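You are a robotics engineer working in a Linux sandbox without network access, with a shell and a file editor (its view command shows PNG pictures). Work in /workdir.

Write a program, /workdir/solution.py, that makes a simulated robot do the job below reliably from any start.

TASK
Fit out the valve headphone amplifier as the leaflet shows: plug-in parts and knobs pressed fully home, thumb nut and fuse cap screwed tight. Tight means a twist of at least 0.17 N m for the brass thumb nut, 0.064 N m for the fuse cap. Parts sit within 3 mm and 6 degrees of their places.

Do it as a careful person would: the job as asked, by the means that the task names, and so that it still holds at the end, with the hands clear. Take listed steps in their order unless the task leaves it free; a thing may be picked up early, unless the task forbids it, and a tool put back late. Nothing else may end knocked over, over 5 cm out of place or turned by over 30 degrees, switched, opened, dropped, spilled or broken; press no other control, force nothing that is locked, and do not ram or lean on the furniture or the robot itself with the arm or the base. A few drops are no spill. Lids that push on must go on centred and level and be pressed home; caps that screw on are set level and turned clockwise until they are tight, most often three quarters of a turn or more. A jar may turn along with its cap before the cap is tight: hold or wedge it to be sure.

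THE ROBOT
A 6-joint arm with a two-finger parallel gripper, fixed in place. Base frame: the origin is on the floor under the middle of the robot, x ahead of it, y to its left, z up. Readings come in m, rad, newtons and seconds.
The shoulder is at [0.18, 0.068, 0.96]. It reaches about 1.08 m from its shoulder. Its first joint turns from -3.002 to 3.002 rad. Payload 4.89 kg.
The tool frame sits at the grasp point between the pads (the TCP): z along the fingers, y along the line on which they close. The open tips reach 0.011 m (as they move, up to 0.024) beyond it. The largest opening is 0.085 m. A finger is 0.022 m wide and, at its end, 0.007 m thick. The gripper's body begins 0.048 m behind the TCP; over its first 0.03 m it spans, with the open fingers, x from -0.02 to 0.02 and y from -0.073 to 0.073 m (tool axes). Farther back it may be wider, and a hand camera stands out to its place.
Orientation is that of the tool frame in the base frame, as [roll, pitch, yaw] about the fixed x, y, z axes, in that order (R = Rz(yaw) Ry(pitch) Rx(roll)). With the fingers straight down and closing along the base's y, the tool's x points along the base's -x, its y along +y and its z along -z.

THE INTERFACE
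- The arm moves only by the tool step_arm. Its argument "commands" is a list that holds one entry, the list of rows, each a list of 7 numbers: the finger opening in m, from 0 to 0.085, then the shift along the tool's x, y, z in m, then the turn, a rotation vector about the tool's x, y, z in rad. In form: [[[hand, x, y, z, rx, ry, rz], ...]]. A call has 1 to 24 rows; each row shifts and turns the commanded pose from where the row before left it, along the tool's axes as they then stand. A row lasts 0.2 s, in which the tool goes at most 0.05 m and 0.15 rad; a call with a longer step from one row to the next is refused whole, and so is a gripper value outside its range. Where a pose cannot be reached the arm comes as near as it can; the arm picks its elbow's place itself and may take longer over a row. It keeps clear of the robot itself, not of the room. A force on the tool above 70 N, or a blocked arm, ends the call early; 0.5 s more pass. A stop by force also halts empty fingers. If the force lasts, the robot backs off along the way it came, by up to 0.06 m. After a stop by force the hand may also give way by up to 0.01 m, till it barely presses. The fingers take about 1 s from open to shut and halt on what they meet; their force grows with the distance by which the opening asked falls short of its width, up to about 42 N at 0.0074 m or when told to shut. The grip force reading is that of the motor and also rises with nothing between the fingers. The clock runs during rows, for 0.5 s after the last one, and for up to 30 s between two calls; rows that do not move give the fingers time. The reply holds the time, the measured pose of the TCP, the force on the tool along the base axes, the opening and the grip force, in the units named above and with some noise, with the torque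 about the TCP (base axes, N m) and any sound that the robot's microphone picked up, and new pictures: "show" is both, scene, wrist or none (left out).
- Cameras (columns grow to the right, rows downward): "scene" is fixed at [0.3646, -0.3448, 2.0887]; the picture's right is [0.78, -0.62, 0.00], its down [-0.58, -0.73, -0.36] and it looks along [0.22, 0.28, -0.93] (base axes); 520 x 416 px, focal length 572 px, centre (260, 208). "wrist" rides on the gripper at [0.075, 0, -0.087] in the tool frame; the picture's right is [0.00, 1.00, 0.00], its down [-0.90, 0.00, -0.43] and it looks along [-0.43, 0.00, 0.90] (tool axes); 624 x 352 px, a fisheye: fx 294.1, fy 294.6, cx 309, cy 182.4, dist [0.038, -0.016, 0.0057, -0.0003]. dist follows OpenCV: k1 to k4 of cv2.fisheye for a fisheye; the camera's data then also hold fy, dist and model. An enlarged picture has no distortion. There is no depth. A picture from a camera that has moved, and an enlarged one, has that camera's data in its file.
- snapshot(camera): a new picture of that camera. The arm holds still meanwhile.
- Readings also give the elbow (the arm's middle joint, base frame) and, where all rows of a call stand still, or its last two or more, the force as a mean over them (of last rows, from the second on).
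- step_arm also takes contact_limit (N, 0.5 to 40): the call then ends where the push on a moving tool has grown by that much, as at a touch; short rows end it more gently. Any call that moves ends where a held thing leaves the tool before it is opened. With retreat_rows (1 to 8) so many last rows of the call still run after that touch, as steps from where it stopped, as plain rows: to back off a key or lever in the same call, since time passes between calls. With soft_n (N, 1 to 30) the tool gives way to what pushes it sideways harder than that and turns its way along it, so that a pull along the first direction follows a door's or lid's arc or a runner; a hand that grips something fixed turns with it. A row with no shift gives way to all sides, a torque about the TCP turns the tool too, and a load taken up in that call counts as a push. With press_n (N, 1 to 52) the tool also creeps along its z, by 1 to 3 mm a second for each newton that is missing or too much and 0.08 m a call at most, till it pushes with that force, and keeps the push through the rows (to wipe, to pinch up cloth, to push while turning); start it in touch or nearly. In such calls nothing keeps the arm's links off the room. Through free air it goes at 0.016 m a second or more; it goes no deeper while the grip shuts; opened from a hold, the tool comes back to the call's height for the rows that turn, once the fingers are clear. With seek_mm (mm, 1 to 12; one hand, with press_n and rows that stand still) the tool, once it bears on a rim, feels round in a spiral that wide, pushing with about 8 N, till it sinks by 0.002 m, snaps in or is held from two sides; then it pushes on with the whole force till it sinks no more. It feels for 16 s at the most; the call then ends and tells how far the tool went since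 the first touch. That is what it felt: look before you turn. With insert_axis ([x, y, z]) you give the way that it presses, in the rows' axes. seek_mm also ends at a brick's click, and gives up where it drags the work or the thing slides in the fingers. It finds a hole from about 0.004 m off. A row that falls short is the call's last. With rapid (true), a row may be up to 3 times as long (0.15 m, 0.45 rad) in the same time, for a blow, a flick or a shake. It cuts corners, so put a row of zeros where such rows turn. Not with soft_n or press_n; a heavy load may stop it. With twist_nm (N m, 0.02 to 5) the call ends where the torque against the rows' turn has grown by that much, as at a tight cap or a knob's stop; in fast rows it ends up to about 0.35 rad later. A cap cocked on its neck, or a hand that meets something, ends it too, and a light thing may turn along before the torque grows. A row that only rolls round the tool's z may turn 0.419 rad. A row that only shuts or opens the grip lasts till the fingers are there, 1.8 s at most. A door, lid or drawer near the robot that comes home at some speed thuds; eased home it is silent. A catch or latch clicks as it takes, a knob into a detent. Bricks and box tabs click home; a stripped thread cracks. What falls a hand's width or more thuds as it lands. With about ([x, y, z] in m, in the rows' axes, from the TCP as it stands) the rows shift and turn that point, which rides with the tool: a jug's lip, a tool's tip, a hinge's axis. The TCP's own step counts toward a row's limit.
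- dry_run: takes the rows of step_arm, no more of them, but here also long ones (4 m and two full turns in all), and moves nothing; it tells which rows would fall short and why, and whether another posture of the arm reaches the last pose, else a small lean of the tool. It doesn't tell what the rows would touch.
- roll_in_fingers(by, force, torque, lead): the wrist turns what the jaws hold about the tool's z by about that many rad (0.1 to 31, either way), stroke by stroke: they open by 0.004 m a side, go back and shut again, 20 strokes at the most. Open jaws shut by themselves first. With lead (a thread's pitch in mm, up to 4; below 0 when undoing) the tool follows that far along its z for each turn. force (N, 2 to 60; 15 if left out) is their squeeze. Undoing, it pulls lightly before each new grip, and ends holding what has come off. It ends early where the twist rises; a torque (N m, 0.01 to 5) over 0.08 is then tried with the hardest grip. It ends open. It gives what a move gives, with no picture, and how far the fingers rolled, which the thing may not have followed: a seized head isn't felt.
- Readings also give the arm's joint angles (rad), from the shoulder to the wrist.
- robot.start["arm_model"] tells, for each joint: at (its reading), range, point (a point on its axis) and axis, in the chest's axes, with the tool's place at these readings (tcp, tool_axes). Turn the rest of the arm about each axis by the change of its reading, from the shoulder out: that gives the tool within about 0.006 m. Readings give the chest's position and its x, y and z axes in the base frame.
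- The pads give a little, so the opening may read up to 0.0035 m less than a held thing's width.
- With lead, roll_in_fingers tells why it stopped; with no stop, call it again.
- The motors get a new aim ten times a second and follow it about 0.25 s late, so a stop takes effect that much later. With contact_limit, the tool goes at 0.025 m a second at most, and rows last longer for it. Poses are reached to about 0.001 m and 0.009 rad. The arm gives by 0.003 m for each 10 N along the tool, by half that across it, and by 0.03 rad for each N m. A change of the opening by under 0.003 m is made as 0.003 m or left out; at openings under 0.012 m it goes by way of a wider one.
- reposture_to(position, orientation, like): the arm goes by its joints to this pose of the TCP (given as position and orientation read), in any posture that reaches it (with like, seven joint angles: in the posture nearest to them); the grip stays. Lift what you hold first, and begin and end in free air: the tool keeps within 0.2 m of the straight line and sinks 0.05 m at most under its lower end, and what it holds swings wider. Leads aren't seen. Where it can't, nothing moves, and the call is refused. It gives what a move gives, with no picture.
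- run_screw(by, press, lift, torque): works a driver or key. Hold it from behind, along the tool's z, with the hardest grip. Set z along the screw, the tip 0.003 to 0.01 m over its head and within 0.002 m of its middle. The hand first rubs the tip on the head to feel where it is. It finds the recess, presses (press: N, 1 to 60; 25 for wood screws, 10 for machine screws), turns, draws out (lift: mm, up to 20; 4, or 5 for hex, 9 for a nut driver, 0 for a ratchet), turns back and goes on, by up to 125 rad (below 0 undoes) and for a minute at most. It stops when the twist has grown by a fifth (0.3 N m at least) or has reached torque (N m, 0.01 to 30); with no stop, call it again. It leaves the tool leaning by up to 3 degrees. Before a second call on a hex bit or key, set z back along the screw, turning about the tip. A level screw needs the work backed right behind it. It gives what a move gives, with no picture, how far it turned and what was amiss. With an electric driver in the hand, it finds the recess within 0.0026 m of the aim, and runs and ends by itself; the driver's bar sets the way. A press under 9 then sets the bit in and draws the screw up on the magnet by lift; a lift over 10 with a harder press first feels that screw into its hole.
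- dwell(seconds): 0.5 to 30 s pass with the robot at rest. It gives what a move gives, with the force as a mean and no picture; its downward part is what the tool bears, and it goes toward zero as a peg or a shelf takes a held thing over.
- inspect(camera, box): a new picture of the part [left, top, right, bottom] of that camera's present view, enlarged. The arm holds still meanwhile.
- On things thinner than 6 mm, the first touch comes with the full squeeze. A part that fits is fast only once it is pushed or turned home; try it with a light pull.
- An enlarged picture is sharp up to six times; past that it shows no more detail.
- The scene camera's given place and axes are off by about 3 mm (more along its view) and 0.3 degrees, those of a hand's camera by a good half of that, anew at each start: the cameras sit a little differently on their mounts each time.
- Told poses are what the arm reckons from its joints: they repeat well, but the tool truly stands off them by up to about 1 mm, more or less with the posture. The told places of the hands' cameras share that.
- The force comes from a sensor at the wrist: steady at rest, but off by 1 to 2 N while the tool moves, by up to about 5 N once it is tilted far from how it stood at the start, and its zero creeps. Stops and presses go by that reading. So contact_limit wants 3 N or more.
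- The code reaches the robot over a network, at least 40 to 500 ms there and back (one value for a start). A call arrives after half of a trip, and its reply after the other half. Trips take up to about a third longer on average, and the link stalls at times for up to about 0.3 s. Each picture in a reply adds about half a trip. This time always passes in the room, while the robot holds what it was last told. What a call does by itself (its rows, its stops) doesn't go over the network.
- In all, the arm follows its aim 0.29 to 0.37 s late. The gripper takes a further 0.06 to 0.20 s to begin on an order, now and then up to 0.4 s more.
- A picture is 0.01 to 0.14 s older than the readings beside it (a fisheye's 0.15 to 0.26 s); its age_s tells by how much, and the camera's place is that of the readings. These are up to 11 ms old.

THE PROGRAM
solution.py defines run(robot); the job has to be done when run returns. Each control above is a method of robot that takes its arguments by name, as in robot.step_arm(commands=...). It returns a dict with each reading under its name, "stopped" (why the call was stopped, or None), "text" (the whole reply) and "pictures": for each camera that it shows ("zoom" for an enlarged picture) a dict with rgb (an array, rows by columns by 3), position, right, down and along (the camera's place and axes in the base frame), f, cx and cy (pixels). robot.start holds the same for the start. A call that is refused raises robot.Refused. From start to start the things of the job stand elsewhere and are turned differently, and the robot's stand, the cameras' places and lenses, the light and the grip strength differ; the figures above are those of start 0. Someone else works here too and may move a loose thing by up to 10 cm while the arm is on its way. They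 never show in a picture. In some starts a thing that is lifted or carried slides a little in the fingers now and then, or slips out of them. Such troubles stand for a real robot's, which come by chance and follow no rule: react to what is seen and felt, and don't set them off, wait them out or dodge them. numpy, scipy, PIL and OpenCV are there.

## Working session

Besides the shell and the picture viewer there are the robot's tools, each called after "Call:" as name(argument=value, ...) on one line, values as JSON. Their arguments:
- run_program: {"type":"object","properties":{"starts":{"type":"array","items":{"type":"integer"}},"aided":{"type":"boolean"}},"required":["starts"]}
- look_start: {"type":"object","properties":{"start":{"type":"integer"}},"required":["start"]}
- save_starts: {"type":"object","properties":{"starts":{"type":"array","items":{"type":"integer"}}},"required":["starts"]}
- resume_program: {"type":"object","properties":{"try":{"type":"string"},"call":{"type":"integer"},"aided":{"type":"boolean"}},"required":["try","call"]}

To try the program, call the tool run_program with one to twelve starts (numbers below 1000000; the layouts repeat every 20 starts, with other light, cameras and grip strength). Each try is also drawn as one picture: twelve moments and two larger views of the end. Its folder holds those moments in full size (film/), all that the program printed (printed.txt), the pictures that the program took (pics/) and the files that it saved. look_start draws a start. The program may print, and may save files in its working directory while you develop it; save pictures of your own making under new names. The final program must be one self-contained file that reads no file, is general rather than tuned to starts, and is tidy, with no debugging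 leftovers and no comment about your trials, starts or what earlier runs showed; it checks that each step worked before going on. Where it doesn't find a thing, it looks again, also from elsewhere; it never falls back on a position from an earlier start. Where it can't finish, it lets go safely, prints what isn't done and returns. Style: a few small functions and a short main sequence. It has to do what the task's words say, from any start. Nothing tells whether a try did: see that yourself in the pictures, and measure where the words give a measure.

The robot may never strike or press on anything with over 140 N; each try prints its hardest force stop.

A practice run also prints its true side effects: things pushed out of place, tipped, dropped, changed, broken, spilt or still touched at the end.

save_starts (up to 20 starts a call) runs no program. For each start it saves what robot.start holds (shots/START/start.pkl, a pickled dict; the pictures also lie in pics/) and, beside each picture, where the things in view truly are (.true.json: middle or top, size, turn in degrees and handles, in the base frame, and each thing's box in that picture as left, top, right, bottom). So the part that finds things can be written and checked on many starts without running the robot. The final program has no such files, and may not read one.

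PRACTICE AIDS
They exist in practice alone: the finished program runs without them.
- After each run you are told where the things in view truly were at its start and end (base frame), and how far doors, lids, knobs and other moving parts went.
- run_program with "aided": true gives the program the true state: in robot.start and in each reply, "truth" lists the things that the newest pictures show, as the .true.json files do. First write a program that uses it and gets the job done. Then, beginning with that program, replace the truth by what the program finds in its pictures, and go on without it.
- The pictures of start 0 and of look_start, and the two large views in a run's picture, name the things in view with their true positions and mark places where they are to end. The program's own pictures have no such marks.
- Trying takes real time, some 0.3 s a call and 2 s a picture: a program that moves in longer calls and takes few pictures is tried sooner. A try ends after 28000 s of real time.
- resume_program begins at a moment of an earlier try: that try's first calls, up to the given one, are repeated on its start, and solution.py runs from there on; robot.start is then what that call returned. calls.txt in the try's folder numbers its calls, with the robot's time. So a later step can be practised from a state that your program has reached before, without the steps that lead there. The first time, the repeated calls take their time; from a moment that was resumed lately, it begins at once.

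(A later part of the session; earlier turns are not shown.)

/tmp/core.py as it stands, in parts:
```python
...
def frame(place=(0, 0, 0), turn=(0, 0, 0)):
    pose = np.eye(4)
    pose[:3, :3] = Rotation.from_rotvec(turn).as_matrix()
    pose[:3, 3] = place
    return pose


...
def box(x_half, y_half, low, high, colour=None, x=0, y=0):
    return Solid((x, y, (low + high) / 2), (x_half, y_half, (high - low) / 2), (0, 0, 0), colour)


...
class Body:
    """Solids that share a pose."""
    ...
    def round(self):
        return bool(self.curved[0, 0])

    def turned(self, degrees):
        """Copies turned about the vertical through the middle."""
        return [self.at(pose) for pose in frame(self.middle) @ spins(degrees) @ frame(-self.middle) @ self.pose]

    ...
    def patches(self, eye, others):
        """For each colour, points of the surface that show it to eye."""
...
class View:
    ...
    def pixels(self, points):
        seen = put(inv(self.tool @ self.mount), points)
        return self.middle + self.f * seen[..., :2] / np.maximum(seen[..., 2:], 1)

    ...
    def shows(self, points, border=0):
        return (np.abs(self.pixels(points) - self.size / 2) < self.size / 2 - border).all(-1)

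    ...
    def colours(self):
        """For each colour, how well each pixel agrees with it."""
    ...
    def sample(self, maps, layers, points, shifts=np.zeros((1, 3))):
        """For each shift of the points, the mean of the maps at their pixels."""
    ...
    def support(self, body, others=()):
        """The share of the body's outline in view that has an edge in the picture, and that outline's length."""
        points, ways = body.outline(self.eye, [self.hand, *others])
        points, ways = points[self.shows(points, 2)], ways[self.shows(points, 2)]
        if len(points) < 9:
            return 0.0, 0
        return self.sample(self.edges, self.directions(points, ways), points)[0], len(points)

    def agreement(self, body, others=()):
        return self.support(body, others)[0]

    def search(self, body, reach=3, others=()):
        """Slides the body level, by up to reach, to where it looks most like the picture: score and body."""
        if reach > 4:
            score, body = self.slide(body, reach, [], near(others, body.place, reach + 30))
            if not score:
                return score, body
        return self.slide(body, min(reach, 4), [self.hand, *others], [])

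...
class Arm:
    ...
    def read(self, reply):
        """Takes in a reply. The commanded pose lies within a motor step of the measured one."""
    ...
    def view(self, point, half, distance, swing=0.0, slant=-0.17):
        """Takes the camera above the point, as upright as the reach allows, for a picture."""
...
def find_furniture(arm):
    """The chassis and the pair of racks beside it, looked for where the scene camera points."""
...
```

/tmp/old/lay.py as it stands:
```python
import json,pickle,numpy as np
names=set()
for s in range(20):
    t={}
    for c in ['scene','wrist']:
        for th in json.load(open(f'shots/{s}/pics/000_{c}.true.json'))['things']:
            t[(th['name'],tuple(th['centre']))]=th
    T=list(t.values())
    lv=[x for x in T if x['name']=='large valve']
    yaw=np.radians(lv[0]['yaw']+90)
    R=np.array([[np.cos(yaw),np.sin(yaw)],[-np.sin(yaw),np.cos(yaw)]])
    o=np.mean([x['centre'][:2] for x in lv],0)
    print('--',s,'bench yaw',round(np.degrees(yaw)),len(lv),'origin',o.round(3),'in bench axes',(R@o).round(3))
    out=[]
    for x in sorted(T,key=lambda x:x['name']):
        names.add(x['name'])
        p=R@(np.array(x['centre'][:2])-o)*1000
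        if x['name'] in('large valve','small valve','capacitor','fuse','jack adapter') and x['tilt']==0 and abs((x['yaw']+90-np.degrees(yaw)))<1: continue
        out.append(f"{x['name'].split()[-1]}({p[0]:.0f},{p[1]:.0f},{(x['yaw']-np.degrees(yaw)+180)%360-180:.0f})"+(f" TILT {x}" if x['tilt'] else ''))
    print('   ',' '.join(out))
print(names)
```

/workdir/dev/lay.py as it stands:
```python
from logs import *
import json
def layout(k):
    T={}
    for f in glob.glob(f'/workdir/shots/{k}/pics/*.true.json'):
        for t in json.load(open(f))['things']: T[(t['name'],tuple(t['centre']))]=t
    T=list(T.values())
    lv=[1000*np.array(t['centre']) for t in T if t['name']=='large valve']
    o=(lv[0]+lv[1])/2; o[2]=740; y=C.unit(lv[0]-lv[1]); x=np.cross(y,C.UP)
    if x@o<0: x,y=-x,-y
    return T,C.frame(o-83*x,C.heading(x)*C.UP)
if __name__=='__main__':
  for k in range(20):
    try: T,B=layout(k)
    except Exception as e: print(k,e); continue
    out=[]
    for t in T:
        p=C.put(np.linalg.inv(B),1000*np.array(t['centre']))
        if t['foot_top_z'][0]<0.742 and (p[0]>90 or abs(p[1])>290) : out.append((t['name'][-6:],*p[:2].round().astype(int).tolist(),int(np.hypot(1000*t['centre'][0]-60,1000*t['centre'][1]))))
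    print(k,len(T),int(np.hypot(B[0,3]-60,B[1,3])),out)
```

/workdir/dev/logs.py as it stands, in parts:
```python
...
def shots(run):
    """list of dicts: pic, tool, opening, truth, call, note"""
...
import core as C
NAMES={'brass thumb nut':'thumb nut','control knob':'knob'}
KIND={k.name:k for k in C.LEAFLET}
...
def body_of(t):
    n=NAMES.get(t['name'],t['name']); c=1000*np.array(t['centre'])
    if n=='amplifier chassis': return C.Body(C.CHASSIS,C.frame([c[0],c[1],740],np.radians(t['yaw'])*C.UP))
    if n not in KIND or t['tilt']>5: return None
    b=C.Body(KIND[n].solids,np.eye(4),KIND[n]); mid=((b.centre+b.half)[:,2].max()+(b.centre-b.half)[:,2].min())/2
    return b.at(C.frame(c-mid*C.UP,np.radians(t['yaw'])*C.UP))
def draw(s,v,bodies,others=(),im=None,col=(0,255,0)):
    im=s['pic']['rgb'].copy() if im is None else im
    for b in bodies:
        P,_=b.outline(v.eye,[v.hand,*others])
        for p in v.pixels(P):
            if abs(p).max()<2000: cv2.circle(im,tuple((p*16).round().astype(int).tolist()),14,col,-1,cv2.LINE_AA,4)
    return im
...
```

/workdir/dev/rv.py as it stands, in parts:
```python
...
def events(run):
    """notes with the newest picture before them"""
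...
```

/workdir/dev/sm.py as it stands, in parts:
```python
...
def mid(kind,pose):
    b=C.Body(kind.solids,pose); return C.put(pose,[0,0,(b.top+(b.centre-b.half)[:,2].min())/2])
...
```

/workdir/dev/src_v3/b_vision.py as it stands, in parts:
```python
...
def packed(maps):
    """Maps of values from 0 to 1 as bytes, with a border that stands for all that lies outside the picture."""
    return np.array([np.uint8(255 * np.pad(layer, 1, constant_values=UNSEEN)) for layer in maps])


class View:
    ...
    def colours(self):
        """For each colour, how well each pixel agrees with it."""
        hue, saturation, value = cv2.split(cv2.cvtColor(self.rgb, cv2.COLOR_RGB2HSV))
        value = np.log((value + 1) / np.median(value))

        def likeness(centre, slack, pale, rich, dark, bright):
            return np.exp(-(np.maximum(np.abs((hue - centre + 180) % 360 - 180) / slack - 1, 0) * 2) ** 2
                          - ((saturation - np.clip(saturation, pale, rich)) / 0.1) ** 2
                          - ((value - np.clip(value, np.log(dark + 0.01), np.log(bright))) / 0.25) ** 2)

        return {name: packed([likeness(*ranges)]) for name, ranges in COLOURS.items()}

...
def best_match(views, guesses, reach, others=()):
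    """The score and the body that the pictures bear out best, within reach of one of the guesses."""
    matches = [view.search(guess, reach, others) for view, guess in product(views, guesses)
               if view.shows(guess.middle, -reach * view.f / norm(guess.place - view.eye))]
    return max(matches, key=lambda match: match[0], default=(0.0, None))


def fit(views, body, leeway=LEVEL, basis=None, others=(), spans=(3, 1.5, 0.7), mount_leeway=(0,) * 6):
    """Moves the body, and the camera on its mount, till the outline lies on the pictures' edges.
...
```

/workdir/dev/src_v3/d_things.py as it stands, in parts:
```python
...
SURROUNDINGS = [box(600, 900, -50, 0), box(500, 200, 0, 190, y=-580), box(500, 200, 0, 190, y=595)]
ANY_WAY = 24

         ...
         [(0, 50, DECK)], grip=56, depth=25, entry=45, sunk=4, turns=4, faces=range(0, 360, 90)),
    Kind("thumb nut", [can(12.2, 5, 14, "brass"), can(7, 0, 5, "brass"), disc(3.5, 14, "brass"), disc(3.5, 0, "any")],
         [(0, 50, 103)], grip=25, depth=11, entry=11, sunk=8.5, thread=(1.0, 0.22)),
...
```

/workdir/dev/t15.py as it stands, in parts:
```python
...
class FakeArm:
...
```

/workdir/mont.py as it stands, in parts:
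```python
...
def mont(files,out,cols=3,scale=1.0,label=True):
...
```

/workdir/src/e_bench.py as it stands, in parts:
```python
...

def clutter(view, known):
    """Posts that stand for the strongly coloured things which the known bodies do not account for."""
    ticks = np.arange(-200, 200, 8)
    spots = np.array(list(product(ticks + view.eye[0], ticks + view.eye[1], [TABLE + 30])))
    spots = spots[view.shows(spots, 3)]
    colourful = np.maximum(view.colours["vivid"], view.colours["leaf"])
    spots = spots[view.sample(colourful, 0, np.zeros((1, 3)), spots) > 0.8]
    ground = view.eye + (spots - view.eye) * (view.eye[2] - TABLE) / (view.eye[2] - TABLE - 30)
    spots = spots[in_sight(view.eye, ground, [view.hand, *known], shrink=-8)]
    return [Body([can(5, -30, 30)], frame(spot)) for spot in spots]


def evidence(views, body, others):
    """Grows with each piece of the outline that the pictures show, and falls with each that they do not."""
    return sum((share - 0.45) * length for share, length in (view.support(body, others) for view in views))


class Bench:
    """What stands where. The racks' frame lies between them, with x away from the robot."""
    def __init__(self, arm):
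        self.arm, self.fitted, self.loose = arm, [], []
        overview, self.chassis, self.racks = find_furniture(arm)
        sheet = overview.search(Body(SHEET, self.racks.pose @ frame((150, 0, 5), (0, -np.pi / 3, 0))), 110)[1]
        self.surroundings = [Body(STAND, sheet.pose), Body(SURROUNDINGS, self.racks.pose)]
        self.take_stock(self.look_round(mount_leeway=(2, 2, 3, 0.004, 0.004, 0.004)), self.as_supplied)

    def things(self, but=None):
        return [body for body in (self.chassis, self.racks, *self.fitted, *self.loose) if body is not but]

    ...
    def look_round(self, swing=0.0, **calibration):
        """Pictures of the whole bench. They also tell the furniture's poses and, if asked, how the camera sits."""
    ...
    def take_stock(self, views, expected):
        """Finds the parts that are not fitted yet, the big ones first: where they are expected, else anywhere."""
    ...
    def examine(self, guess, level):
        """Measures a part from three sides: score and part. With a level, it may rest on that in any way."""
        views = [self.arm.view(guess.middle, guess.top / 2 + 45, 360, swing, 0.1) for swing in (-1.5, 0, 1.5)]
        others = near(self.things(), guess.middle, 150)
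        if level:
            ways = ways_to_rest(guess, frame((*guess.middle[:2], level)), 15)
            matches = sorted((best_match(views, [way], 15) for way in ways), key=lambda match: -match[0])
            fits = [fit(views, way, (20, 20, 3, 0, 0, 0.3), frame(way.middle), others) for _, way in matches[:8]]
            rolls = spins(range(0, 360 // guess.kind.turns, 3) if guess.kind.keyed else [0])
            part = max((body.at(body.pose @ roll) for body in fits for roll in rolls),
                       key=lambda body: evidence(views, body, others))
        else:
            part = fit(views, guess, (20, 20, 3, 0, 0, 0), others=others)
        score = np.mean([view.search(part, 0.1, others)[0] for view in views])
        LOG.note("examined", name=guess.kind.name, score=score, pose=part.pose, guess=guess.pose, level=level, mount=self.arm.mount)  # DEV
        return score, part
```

View /tmp/m.png

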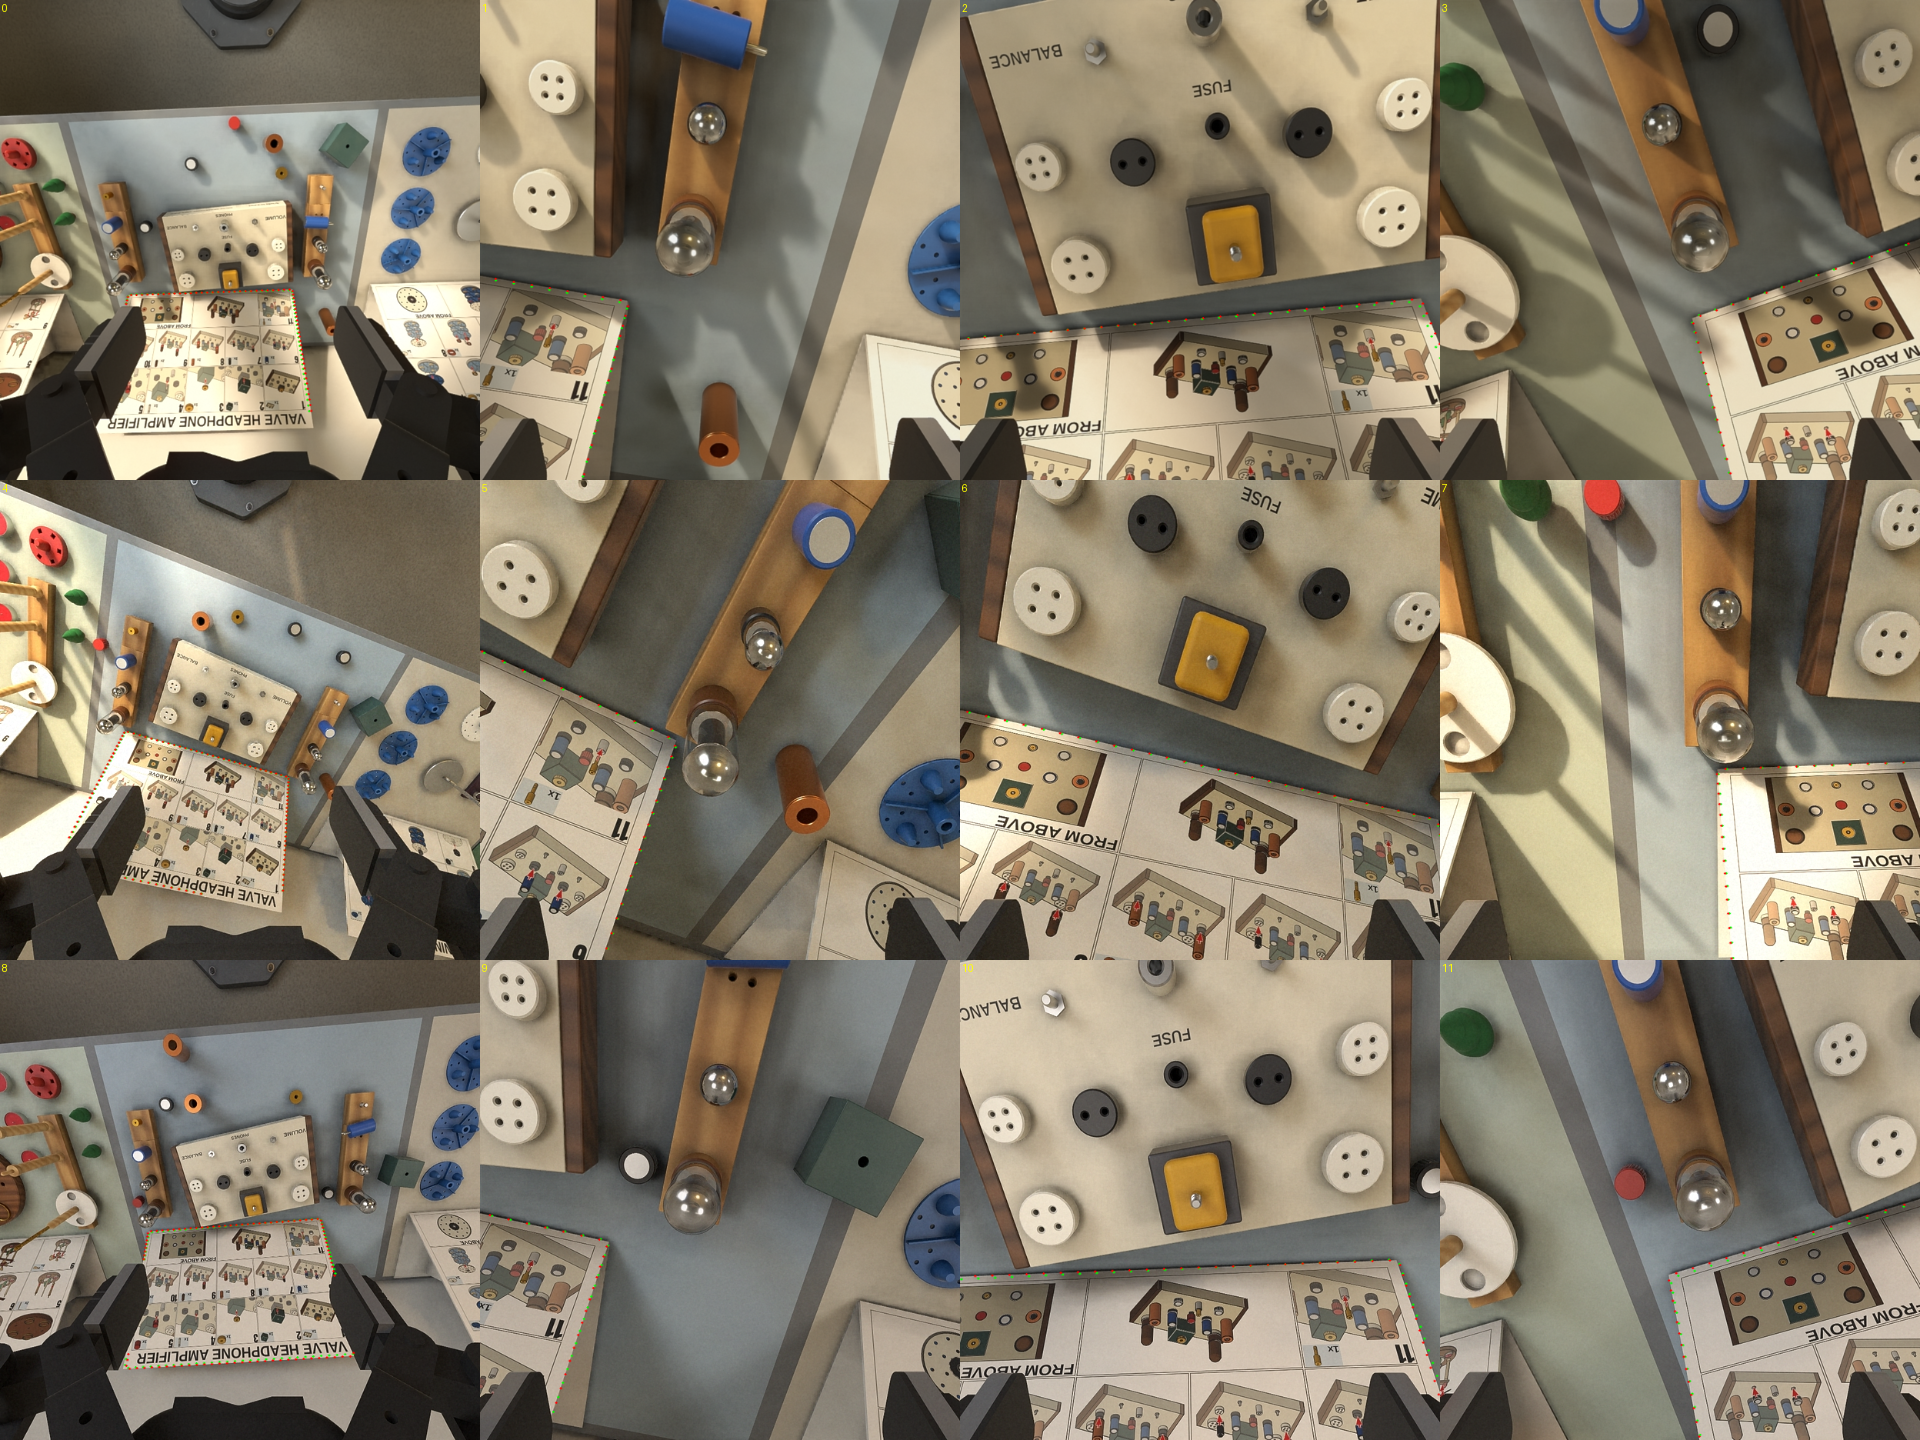

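```bash
cd /workdir/dev; cat > t27.py <<'E'
from t15 import *
import time
SHEET=[C.box(148.5,210,-.1,.1,'white',148.5)]
def one(run):
    cv2.setNumThreads(1)
    k=int(run.split('start')[1])%20; T,B=layout(k)
    a=FakeArm(run); S=list(a.q); ov,ch,racks=C.find_furniture(a); out=[]; t=time.time(); bs=[]
    for side in (0,630,-630):
        g=[b for y in (-90,0,90) for b in C.Body(SHEET,racks.pose@C.frame((150,side+y,7),(0,-np.pi/3,0))).turned(range(-2,3))]
        m=[ov.search(x,65) for x in g]; s,b=max(m,key=lambda x:x[0]); D=np.linalg.inv(B)@b.pose
        out.append('%.2f (%4.0f %4.0f)'%(s,*D[:2,3])); bs.append(b)
    return k,run,out,time.time()-t,cv2.resize(draw(S[0],ov,bs),(400,400))[100:]
if __name__=='__main__':
    from multiprocessing import Pool
    runs=[r.split('/')[2] for r in sorted(glob.glob('../runs/01[345689]*/log.pkl'))]; ims={}; R=[]
    with Pool(2) as p:
        for k,run,out,t,im in p.imap(one,runs): R.append((k,run,out,round(t,1))); ims[k]=im
    for r in sorted(R): print(*r)
    mont([ims[k] for k in sorted(ims)],'/tmp/m.png',5)
E
python3 t27.py
```

```text
1 013_start41 ['0.77 ( 164  -26)', '0.18 ( 162  575)', '0.48 ( 158 -572)'] 0.1
2 014_start62 ['0.80 ( 156   30)', '0.20 ( 160  583)', '0.27 ( 149 -518)'] 0.1
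3 013_start43 ['0.83 ( 160   -9)', '0.18 ( 151  581)', '0.31 ( 155 -533)'] 0.1
5 013_start45 ['0.80 ( 137   27)', '0.32 ( 155  514)', '0.26 ( 158 -588)'] 0.1
6 013_start46 ['0.80 ( 152  -89)', '0.11 ( 153  480)', '0.38 ( 123 -494)'] 0.1
6 015_start66 ['0.81 ( 142  -83)', '0.18 ( 157  582)', '0.53 ( 155 -478)'] 0.1
6 016_start106 ['0.78 ( 157  -94)', '0.08 ( 153  473)', '0.68 ( 150 -509)'] 0.1
7 014_start47 ['0.81 ( 159    3)', '0.13 (  94  541)', '0.43 ( 156 -566)'] 0.1
8 014_start48 ['0.84 ( 140   -1)', '0.11 ( 153  490)', '0.36 ( 149 -540)'] 0.1
9 014_start49 ['0.79 ( 155   -6)', '0.24 ( 149  474)', '0.21 ( 147 -622)'] 0.1
10 015_start70 ['0.84 ( 158   -1)', '0.25 ( 147  575)', '0.58 ( 151 -494)'] 0.1
10 016_start110 ['0.71 ( 158    3)', '0.22 ( 154  575)', '0.20 ( 116 -553)'] 0.1
10 019_start130 ['0.74 ( 158    1)', '0.06 ( 134  480)', '0.70 ( 154 -612)'] 0.1
11 015_start51 ['0.74 ( 161  -59)', '0.24 ( 160  490)', '0.18 ( 160 -474)'] 0.1
11 016_start111 ['0.85 ( 155  -54)', '0.27 ( 157  514)', '0.20 ( 161 -474)'] 0.1
11 018_start111 ['0.85 ( 155  -54)', '0.27 ( 157  514)', '0.20 ( 161 -474)'] 0.1
11 019_start131 ['0.81 ( 161  -55)', '0.19 ( 156  576)', '0.21 ( 102 -586)'] 0.1
12 014_start52 ['0.78 ( 149  -91)', '0.06 ( 150  571)', '0.69 ( 148 -613)'] 0.1
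12 019_start132 ['0.78 ( 157  -96)', '0.18 ( 159  580)', '0.55 ( 158 -477)'] 0.1
13 015_start53 ['0.72 ( 162  -39)', '0.23 ( 155  483)', '0.22 ( 155 -569)'] 0.1
13 016_start113 ['0.80 ( 166  -31)', '0.24 ( 156  579)', '0.23 ( 155 -590)'] 0.1
13 018_start113 ['0.80 ( 166  -31)', '0.24 ( 156  579)', '0.23 ( 155 -590)'] 0.1
13 019_start133 ['0.76 ( 165  -37)', '0.25 ( 147  539)', '0.22 ( 149 -526)'] 0.1
14 014_start54 ['0.75 ( 143  107)', '0.48 ( 147  535)', '0.13 ( 155 -476)'] 0.1
14 019_start134 ['0.77 ( 142  104)', '0.26 ( 159  577)', '0.26 ( 153 -567)'] 0.1
15 015_start55 ['0.68 ( 151    1)', '0.41 ( 154  492)', '0.20 ( 154 -502)'] 0.1
15 016_start115 ['0.82 ( 150   13)', '0.58 ( 149  487)', '0.19 ( 151 -489)'] 0.1
15 018_start115 ['0.82 ( 151   12)', '0.55 ( 151  580)', '0.19 ( 136 -490)'] 0.1
15 019_start135 ['0.76 ( 140    6)', '0.53 ( 144  488)', '0.19 ( 148 -502)'] 0.1
16 015_start76 ['0.49 ( 132   34)', '0.42 ( 141  569)', '0.07 ( 145 -484)'] 0.1
16 016_start116 ['0.83 ( 138   -9)', '0.78 ( 156  574)', '0.08 ( 122 -481)'] 0.1
16 019_start136 ['0.80 ( 133   -2)', '0.62 ( 149  632)', '0.12 ( 150 -476)'] 0.1
17 015_start57 ['0.83 ( 150  -19)', '0.06 ( 138  576)', '0.59 ( 173 -626)'] 0.1
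17 016_start117 ['0.85 ( 148  -24)', '0.22 ( 150  481)', '0.19 ( 147 -477)'] 0.1
17 018_start117 ['0.83 ( 148  -23)', '0.22 ( 150  482)', '0.19 ( 152 -522)'] 0.1
17 019_start137 ['0.77 ( 148  -28)', '0.18 ( 157  577)', '0.23 ( 158 -658)'] 0.1
18 014_start58 ['0.71 ( 172    5)', '0.18 ( 165  589)', '0.42 ( 160 -600)'] 0.1
18 019_start138 ['0.81 ( 165    8)', '0.17 ( 158  580)', '0.29 ( 157 -524)'] 0.1
19 015_start79 ['0.78 ( 155    8)', '0.12 ( 148  485)', '0.53 ( 151 -626)'] 0.1
19 016_start119 ['0.81 ( 154   10)', '0.13 (  90  526)', '0.33 ( 156 -673)'] 0.1
19 018_start119 ['0.80 ( 160    3)', '0.12 (  98  533)', '0.33 ( 147 -603)'] 0.1
19 019_start139 ['0.82 ( 161    9)', '0.15 (  97  542)', '0.37 ( 157 -616)'] 0.1
```

View /tmp/m.png

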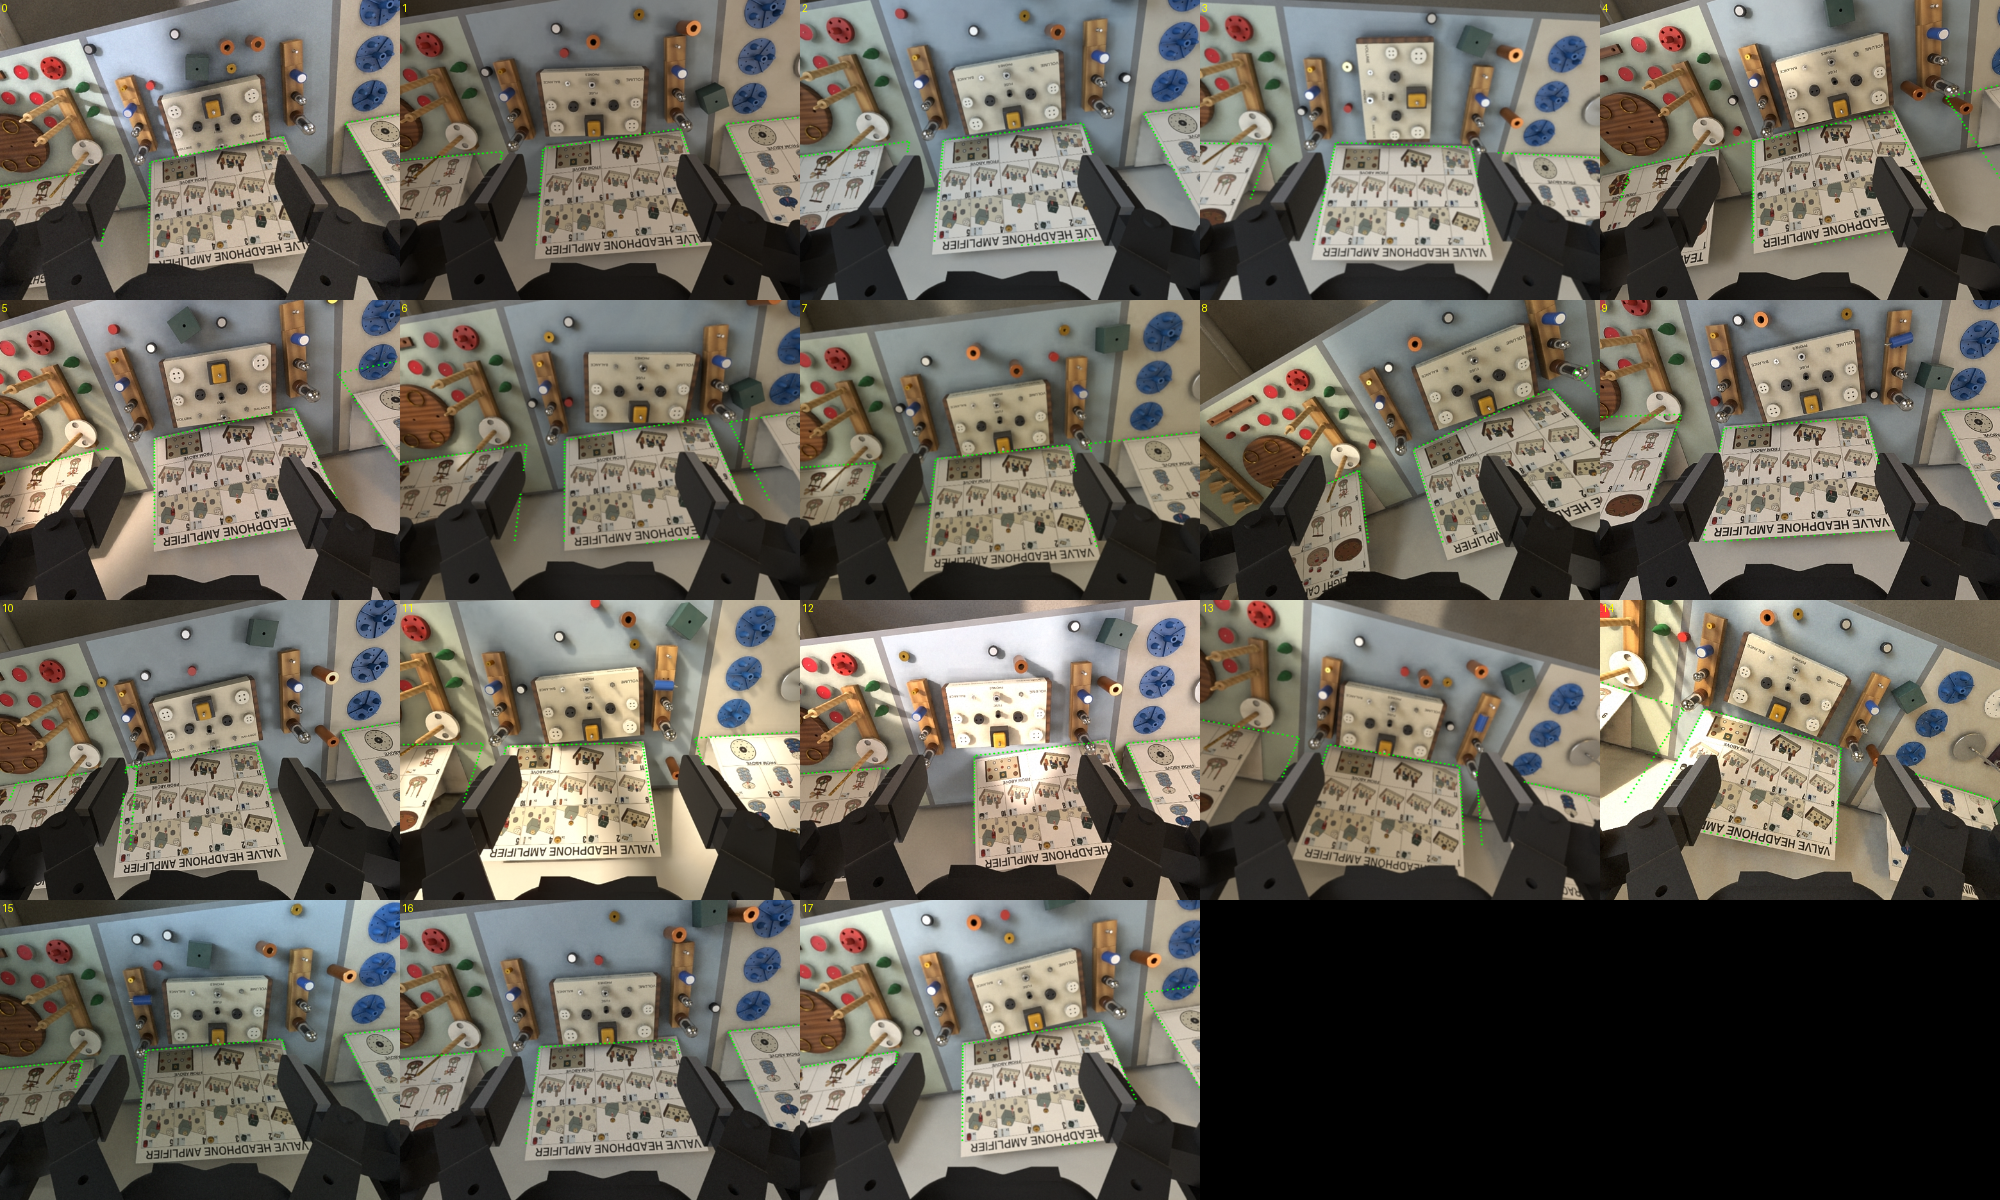

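```bash
cd /workdir/dev; cat > t28.py <<'E'
from rv import *
run='019_start132'; S=shots(run); ims=[]
mount=[e for e in events(run) if e['tag']=='furniture'][0]['mount']
t=[t for s in S for t in s['truth'] if t['name']=='brass thumb nut'][0]; b=body_of(t); print(t)
for k,s in enumerate(S[:125]):
    v=view(s,mount)
    if v.shows(b.middle,3) and s['opening']>80 and k>0 and np.linalg.norm(v.eye-b.middle)<520:
        p=v.pixels(b.middle).astype(int); im=np.pad(s['pic']['rgb'],((60,60),(60,60),(0,0)))[p[1]:p[1]+120,p[0]:p[0]+120]
        pt=b.patches(v.eye,[v.hand]); 
        if not pt: continue
        hsv=cv2.cvtColor(v.rgb,cv2.COLOR_RGB2HSV); q=v.pixels(pt['brass']).astype(int).clip(0,v.size-1)
        print(k,s['call'],p,'search %.2f'%v.search(b,3)[0],'edge %.2f'%v.agreement(b),{c:round(float(v.sample(v.colours[c],0,x)[0]),2) for c,x in pt.items()},np.percentile(hsv[q[:,1],q[:,0]],[10,50,90],axis=0).T.round(2).tolist(),np.median(hsv[...,2]))
        ims.append(cv2.resize(im,None,fx=2,fy=2))
mont(ims[:12],'/tmp/m.png',6)
for e in events(run):
    if e['tag']=='found' and e['name']=='thumb nut': print(e['call'],e['score'],None if e['pose'] is None else e['pose'][:3,3])
E
python3 t28.py
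```

```text
{'name': 'brass thumb nut', 'centre': [0.188, -0.753, 0.747], 'size': [0.025, 0.025, 0.014], 'yaw': -79.0, 'tilt': 0, 'foot_top_z': [0.74, 0.754]}
5 12 [248 355] search 0.27 edge 0.93 {np.str_('brass'): 0.26} [[33.2, 58.92, 59.66], [0.16, 0.27, 0.75], [81.58, 253.96, 254.42]] 134.04128
7 16 [182 563] search 0.74 edge 0.83 {np.str_('brass'): 0.97} [[36.19, 43.96, 45.96], [0.59, 0.62, 0.73], [67.22, 145.33, 167.74]] 127.951065
35 87 [248 351] search 0.32 edge 0.96 {np.str_('brass'): 0.35} [[34.95, 59.11, 60.34], [0.13, 0.25, 0.73], [85.41, 246.79, 247.54]] 130.48993
37 91 [183 562] search 0.77 edge 0.84 {np.str_('brass'): 1.0} [[36.77, 43.91, 45.97], [0.58, 0.6, 0.77], [87.84, 173.54, 187.07]] 144.29822
61 146 [252 317] search 0.32 edge 0.97 {np.str_('brass'): 0.35} [[36.98, 44.68, 200.51], [0.0, 0.01, 0.73], [109.77, 253.56, 254.75]] 138.20819
63 150 [185 561] search 0.77 edge 0.84 {np.str_('brass'): 0.99} [[37.36, 43.49, 45.5], [0.59, 0.61, 0.72], [75.4, 166.98, 183.51]] 142.88083
80 188 [209 458] search 0.82 edge 0.83 {np.str_('brass'): 1.0} [[36.18, 40.83, 43.33], [0.68, 0.71, 0.91], [58.45, 141.61, 146.78]] 144.03064
87 204 [267 384] search 0.87 edge 0.96 {np.str_('brass'): 1.0} [[38.18, 41.41, 42.18], [0.64, 0.69, 0.74], [108.92, 234.53, 250.61]] 134.97293
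89 208 [184 560] search 0.75 edge 0.81 {np.str_('brass'): 1.0} [[38.44, 44.03, 45.83], [0.57, 0.6, 0.74], [81.69, 174.78, 194.09]] 147.56137
91 214 [302 306] search 0.82 edge 0.88 {np.str_('brass'): 1.0} [[38.45, 39.59, 40.63], [0.71, 0.73, 0.78], [65.09, 132.76, 135.58]] 142.61047
92 216 [311 299] search 0.83 edge 0.87 {np.str_('brass'): 1.0} [[34.67, 42.91, 44.55], [0.61, 0.65, 0.82], [69.27, 248.36, 253.64]] 138.70432
93 218 [320 311] search 0.82 edge 0.89 {np.str_('brass'): 1.0} [[37.25, 40.49, 41.04], [0.67, 0.71, 0.85], [78.23, 200.61, 203.62]] 131.60904
19 0.3239330172156008 [ 190.39 -754.92  740.  ]
94 0.0 None
153 0.0 None
211 0.0 None
```

View /tmp/m.png

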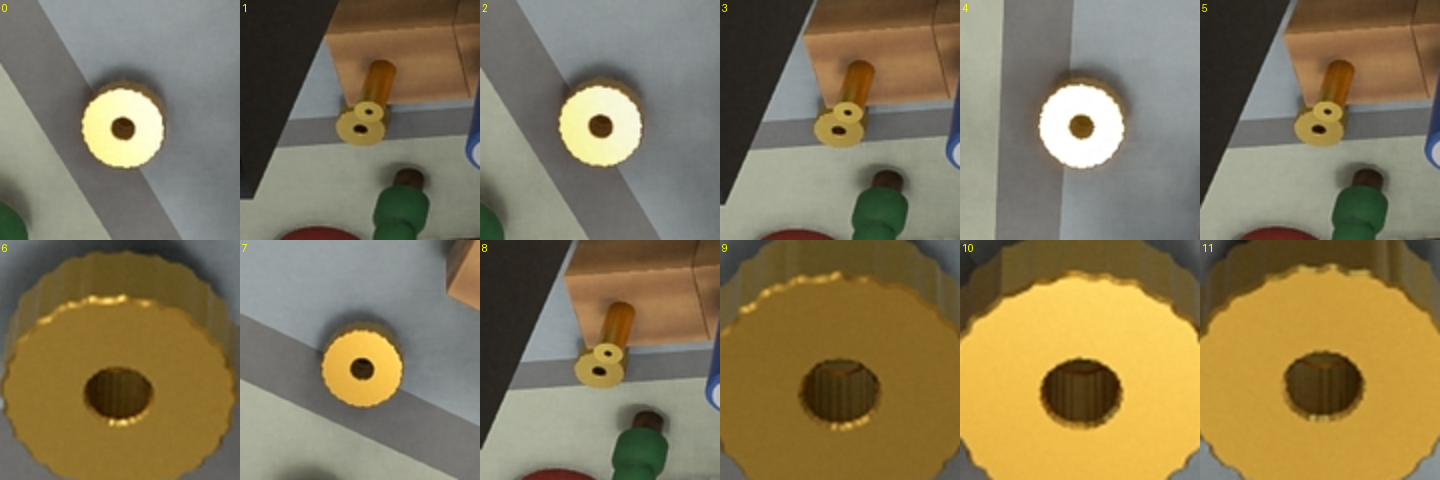

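```bash
cd /workdir; python3 - <<'E'
p='src/b_vision.py'; s=open(p).read()
s=s.replace('''        """For each colour, how well each pixel agrees with it."""
        hue, saturation, value = cv2.split(cv2.cvtColor(self.rgb, cv2.COLOR_RGB2HSV))
        value = np.log((value + 1) / np.median(value))
''','''        """For each colour, how well each pixel agrees with it. Glare may hide any colour."""
        hue, saturation, value = cv2.split(cv2.cvtColor(self.rgb, cv2.COLOR_RGB2HSV))
        glare, value = 0.7 * (value > 240), np.log((value + 1) / np.median(value))
''')
s=s.replace("packed([likeness(*ranges)])","packed([np.maximum(likeness(*ranges), glare)])")
open(p,'w').write(s)

p='src/d_things.py'; s=open(p).read()
old=s[s.index("SHEET = "):s.index("ANY_WAY = ")]
s=s.replace(old,'''SHEET = [box(148.5, 210, -0.1, 0.1, "white", 148.5)]
STAND = [box(155, 215, -300, 6, None, 148.5)]
# the table, and the neighbours' places on either side with their leaflets
SURROUNDINGS = [box(600, 900, -50, 0), box(500, 200, 0, 190, y=-580), box(500, 200, 0, 190, y=595),
                box(100, 200, 0, 270, x=270, y=-580), box(100, 200, 0, 270, x=270, y=565)]
''')
open(p,'w').write(s)

p='src/e_bench.py'; s=open(p).read()
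s=s.replace('''def clutter(view, known):''','''def find_leaflet(views, racks):
    """The stand on which the leaflet leans, somewhere behind the chassis."""
    sheets = [Body(SHEET, racks.pose @ frame((150, y, 7), (0, -np.pi / 3, 0))) for y in (-90, 0, 90)]
    matches = [best_match(views[-1:], [guess], 65)[1] for sheet in sheets for guess in sheet.turned(range(-2, 3))]
    fits = [fit(views, match, spans=(8, 4)) for match in matches]
    return Body(STAND, max(fits, key=lambda sheet: evidence(views, sheet, [])).pose)


def clutter(view, known):''')
old=s[s.index("        sheet = overview.search("):s.index("    def things(")]
s=s.replace(old,'''        views = self.look_round(mount_leeway=(2, 2, 3, 0.004, 0.004, 0.004))
        self.surroundings = [find_leaflet(views + [overview], self.racks), Body(SURROUNDINGS, self.racks.pose)]
        self.take_stock(views, self.as_supplied)

''')
s=s.replace("(best_match(views, [way], 15) for way in ways)","(best_match(views, [way], 15, others) for way in ways)")
open(p,'w').write(s)
E
dev/build.sh; cd dev; cat > t29.py <<'E'
from t15 import *
from sm import mid
import time
C.Bench.hunt=lambda s,k,v: None
def one(run):
    cv2.setNumThreads(1); C.LOG.n=[]
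    k=int(run.split('start')[1])%20; T,B=layout(k)
    a=FakeArm(run); S=list(a.q); t=time.time(); b=C.Bench(a)
    truth={(x['name'],tuple(x['centre'])):x for s in S[:9] for x in s['truth']}.values(); bad=[]
    for p in b.loose:
        d=min([np.linalg.norm(1000*np.array(x['centre'])-mid(p.kind,p.pose)) for x in truth if NAMES.get(x['name'],x['name'])==p.kind.name] or [999])
        if d>4: bad.append('%s off %.0f'%(p.kind.name,d))
    low=['%s %.2f'%(n[1]['name'],n[1]['score']) for n in C.LOG.n if n[0]=='found' and n[1]['score']<0.62]
    D=np.linalg.inv(B)@b.surroundings[0].pose
    return k,run,'sheet %4.0f %4.0f'%tuple(D[:2,3]),'%.0fs'%(time.time()-t),low,bad
if __name__=='__main__':
    from multiprocessing import Pool
    runs=[r.split('/')[2] for g in sys.argv[1:] for r in sorted(glob.glob('../runs/%s*/log.pkl'%g))]
    with Pool(2) as p:
        for r in sorted(p.imap(one,runs)): print(*r)
E
time python3 t29.py '01[34569]'
```

```text
1 013_start41 sheet  164  -19 19s [] []
2 014_start62 sheet  156   34 19s [] []
3 013_start43 sheet  164  -15 18s ['large valve 0.52'] []
5 013_start45 sheet  142   19 18s ['transformer cover 0.60', 'valve screen 0.61', 'large valve 0.55'] []
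6 013_start46 sheet  145  -88 19s [] []
6 015_start66 sheet  142  -89 19s [] []
6 016_start106 sheet  143  -90 20s [] []
7 014_start47 sheet  155    1 20s ['valve screen 0.60'] []
8 014_start48 sheet  140    4 19s [] []
9 014_start49 sheet  155   -0 19s [] []
10 015_start70 sheet  159   -5 19s ['large valve 0.61'] []
10 016_start110 sheet  159   -3 20s [] []
10 019_start130 sheet  159   -5 19s [] []
11 015_start51 sheet  157  -52 18s ['capacitor 0.03', 'fuse 0.60'] []
11 016_start111 sheet  157  -51 19s ['capacitor 0.04'] []
11 019_start131 sheet  157  -52 19s ['capacitor 0.04'] []
12 014_start52 sheet  151  -88 20s ['thumb nut 0.33', 'fuse 0.58'] []
12 019_start132 sheet  152  -88 19s ['thumb nut 0.61'] []
13 015_start53 sheet  163  -36 17s ['capacitor 0.11', 'fuse 0.60'] []
13 016_start113 sheet  163  -36 19s ['capacitor 0.10'] []
13 019_start133 sheet  163  -35 19s ['capacitor 0.09'] []
14 014_start54 sheet  147   99 19s ['valve screen 0.60'] []
14 019_start134 sheet  147   99 18s [] []
15 015_start55 sheet  151    9 17s ['capacitor 0.17'] []
15 016_start115 sheet  151   10 19s ['valve screen 0.61', 'capacitor 0.24'] []
15 019_start135 sheet  151   10 19s ['capacitor 0.33'] []
16 015_start76 sheet  134   34 19s [] []
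16 016_start116 sheet  135   -1 18s ['valve screen 0.54', 'large valve 0.61', 'large valve 0.57'] []
16 019_start136 sheet  136   -3 19s [] []
17 015_start57 sheet  148  -25 18s ['thumb nut 0.58', 'capacitor 0.19'] []
17 016_start117 sheet  147  -25 19s ['thumb nut 0.57', 'capacitor 0.21'] []
17 019_start137 sheet  148  -25 18s ['thumb nut 0.52', 'capacitor 0.23'] []
18 014_start58 sheet  162    6 19s ['transformer cover 0.56', 'valve screen 0.61'] ['transformer cover off 492']
18 019_start138 sheet  162    5 19s ['transformer cover 0.56', 'valve screen 0.58', 'large valve 0.51'] []
19 015_start79 sheet  157    9 20s [] []
19 016_start119 sheet  157   10 19s [] []
19 019_start139 sheet  158    9 19s [] []
real	6m26.766s
user	12m33.840s
sys	0m2.558s
```

```bash
cd /workdir/dev; cat > t30.py <<'E'
from t15 import *
from sm import mid
def crop(s,v,b,col=(0,255,0)):
    p=v.pixels(b.middle).astype(int).clip(0,v.size); im=np.pad(draw(s,v,[b],col=col),((110,110),(110,110),(0,0)))[p[1]:p[1]+220,p[0]:p[0]+220]; return im
def show(run,name,ims):
    S=shots(run)[:9]; mount=[e for e in events(run) if e['tag']=='furniture'][0].get('mount',C.CAMERA)
    for t in {tuple(t['centre']):t for s in S for t in s['truth'] if NAMES.get(t['name'],t['name'])==name}.values():
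        b=body_of(t)
        for k,s in enumerate(S[1:]):
            v=view(s,mount)
            if not v.shows(b.middle,-10): continue
            pt=b.patches(v.eye,[v.hand]); hsv=cv2.cvtColor(v.rgb,cv2.COLOR_RGB2HSV)
            if not pt: continue
            c0=max(pt,key=lambda c:len(pt[c])); q=v.pixels(pt[c0]).astype(int).clip(0,v.size-1)
            print(len(ims),run,k,'search %.2f'%v.search(b,3)[0],'edge %.2f/%d'%v.support(b),{str(c):round(float(v.sample(v.colours[c],0,x)[0]),2) for c,x in pt.items()},np.percentile(hsv[q[:,1],q[:,0]],[10,50,90],axis=0).T.round(2).tolist(),round(np.median(hsv[...,2])))
            ims.append(crop(s,v,b))
if __name__=='__main__':
    ims=[]
    for a in sys.argv[1:]: show(*a.split(':'),ims)
    mont(ims,'/tmp/m.png',6)
E
python3 t30.py '014_start52:thumb nut' '014_start58:transformer cover' '019_start138:transformer cover' '019_start137:thumb nut' '019_start138:large valve' '016_start116:valve screen'
```

```text
Traceback (most recent call last):
  File "/workdir/dev/t30.py", line 19, in <module>
    for a in sys.argv[1:]: show(*a.split(':'),ims)
                           ~~~~^^^^^^^^^^^^^^^^^^^
  File "/workdir/dev/t30.py", line 6, in show
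    S=shots(run)[:9]; mount=[e for e in events(run) if e['tag']=='furniture'][0].get('mount',C.CAMERA)
                                        ^^^^^^
NameError: name 'events' is not defined
```

View /tmp/m.png

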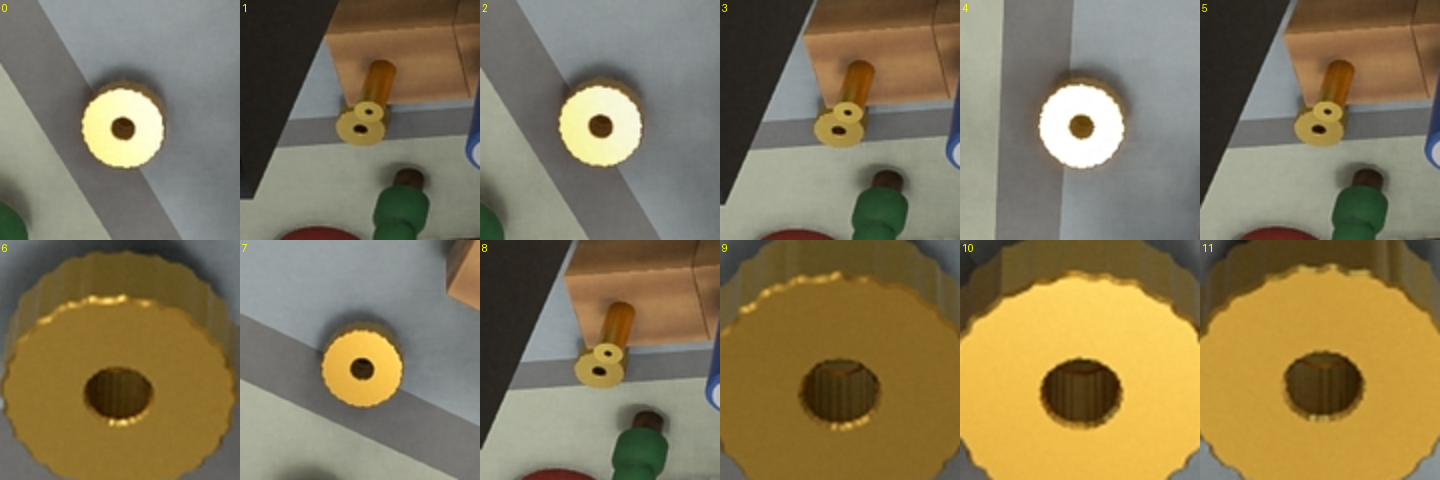

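```bash
cd /workdir/dev; sed -i 's/^from sm import mid/from sm import mid, events/' t30.py; rm /tmp/m.png; python3 t30.py '014_start52:thumb nut' '014_start58:transformer cover' '019_start138:transformer cover' '019_start137:thumb nut' '019_start138:large valve' '016_start116:valve screen'
```

```text
Traceback (most recent call last):
  File "/workdir/dev/t30.py", line 19, in <module>
    for a in sys.argv[1:]: show(*a.split(':'),ims)
                           ~~~~^^^^^^^^^^^^^^^^^^^
  File "/workdir/dev/t30.py", line 6, in show
    S=shots(run)[:9]; mount=[e for e in events(run) if e['tag']=='furniture'][0].get('mount',C.CAMERA)
                            ~~~~~~~~~~~~~~~~~~~~~~~~~~~~~~~~~~~~~~~~~~~~~~~~~^^^
IndexError: list index out of range
```

View /tmp/m.png

```text
The path /tmp/m.png does not exist. Please provide a valid path.
```

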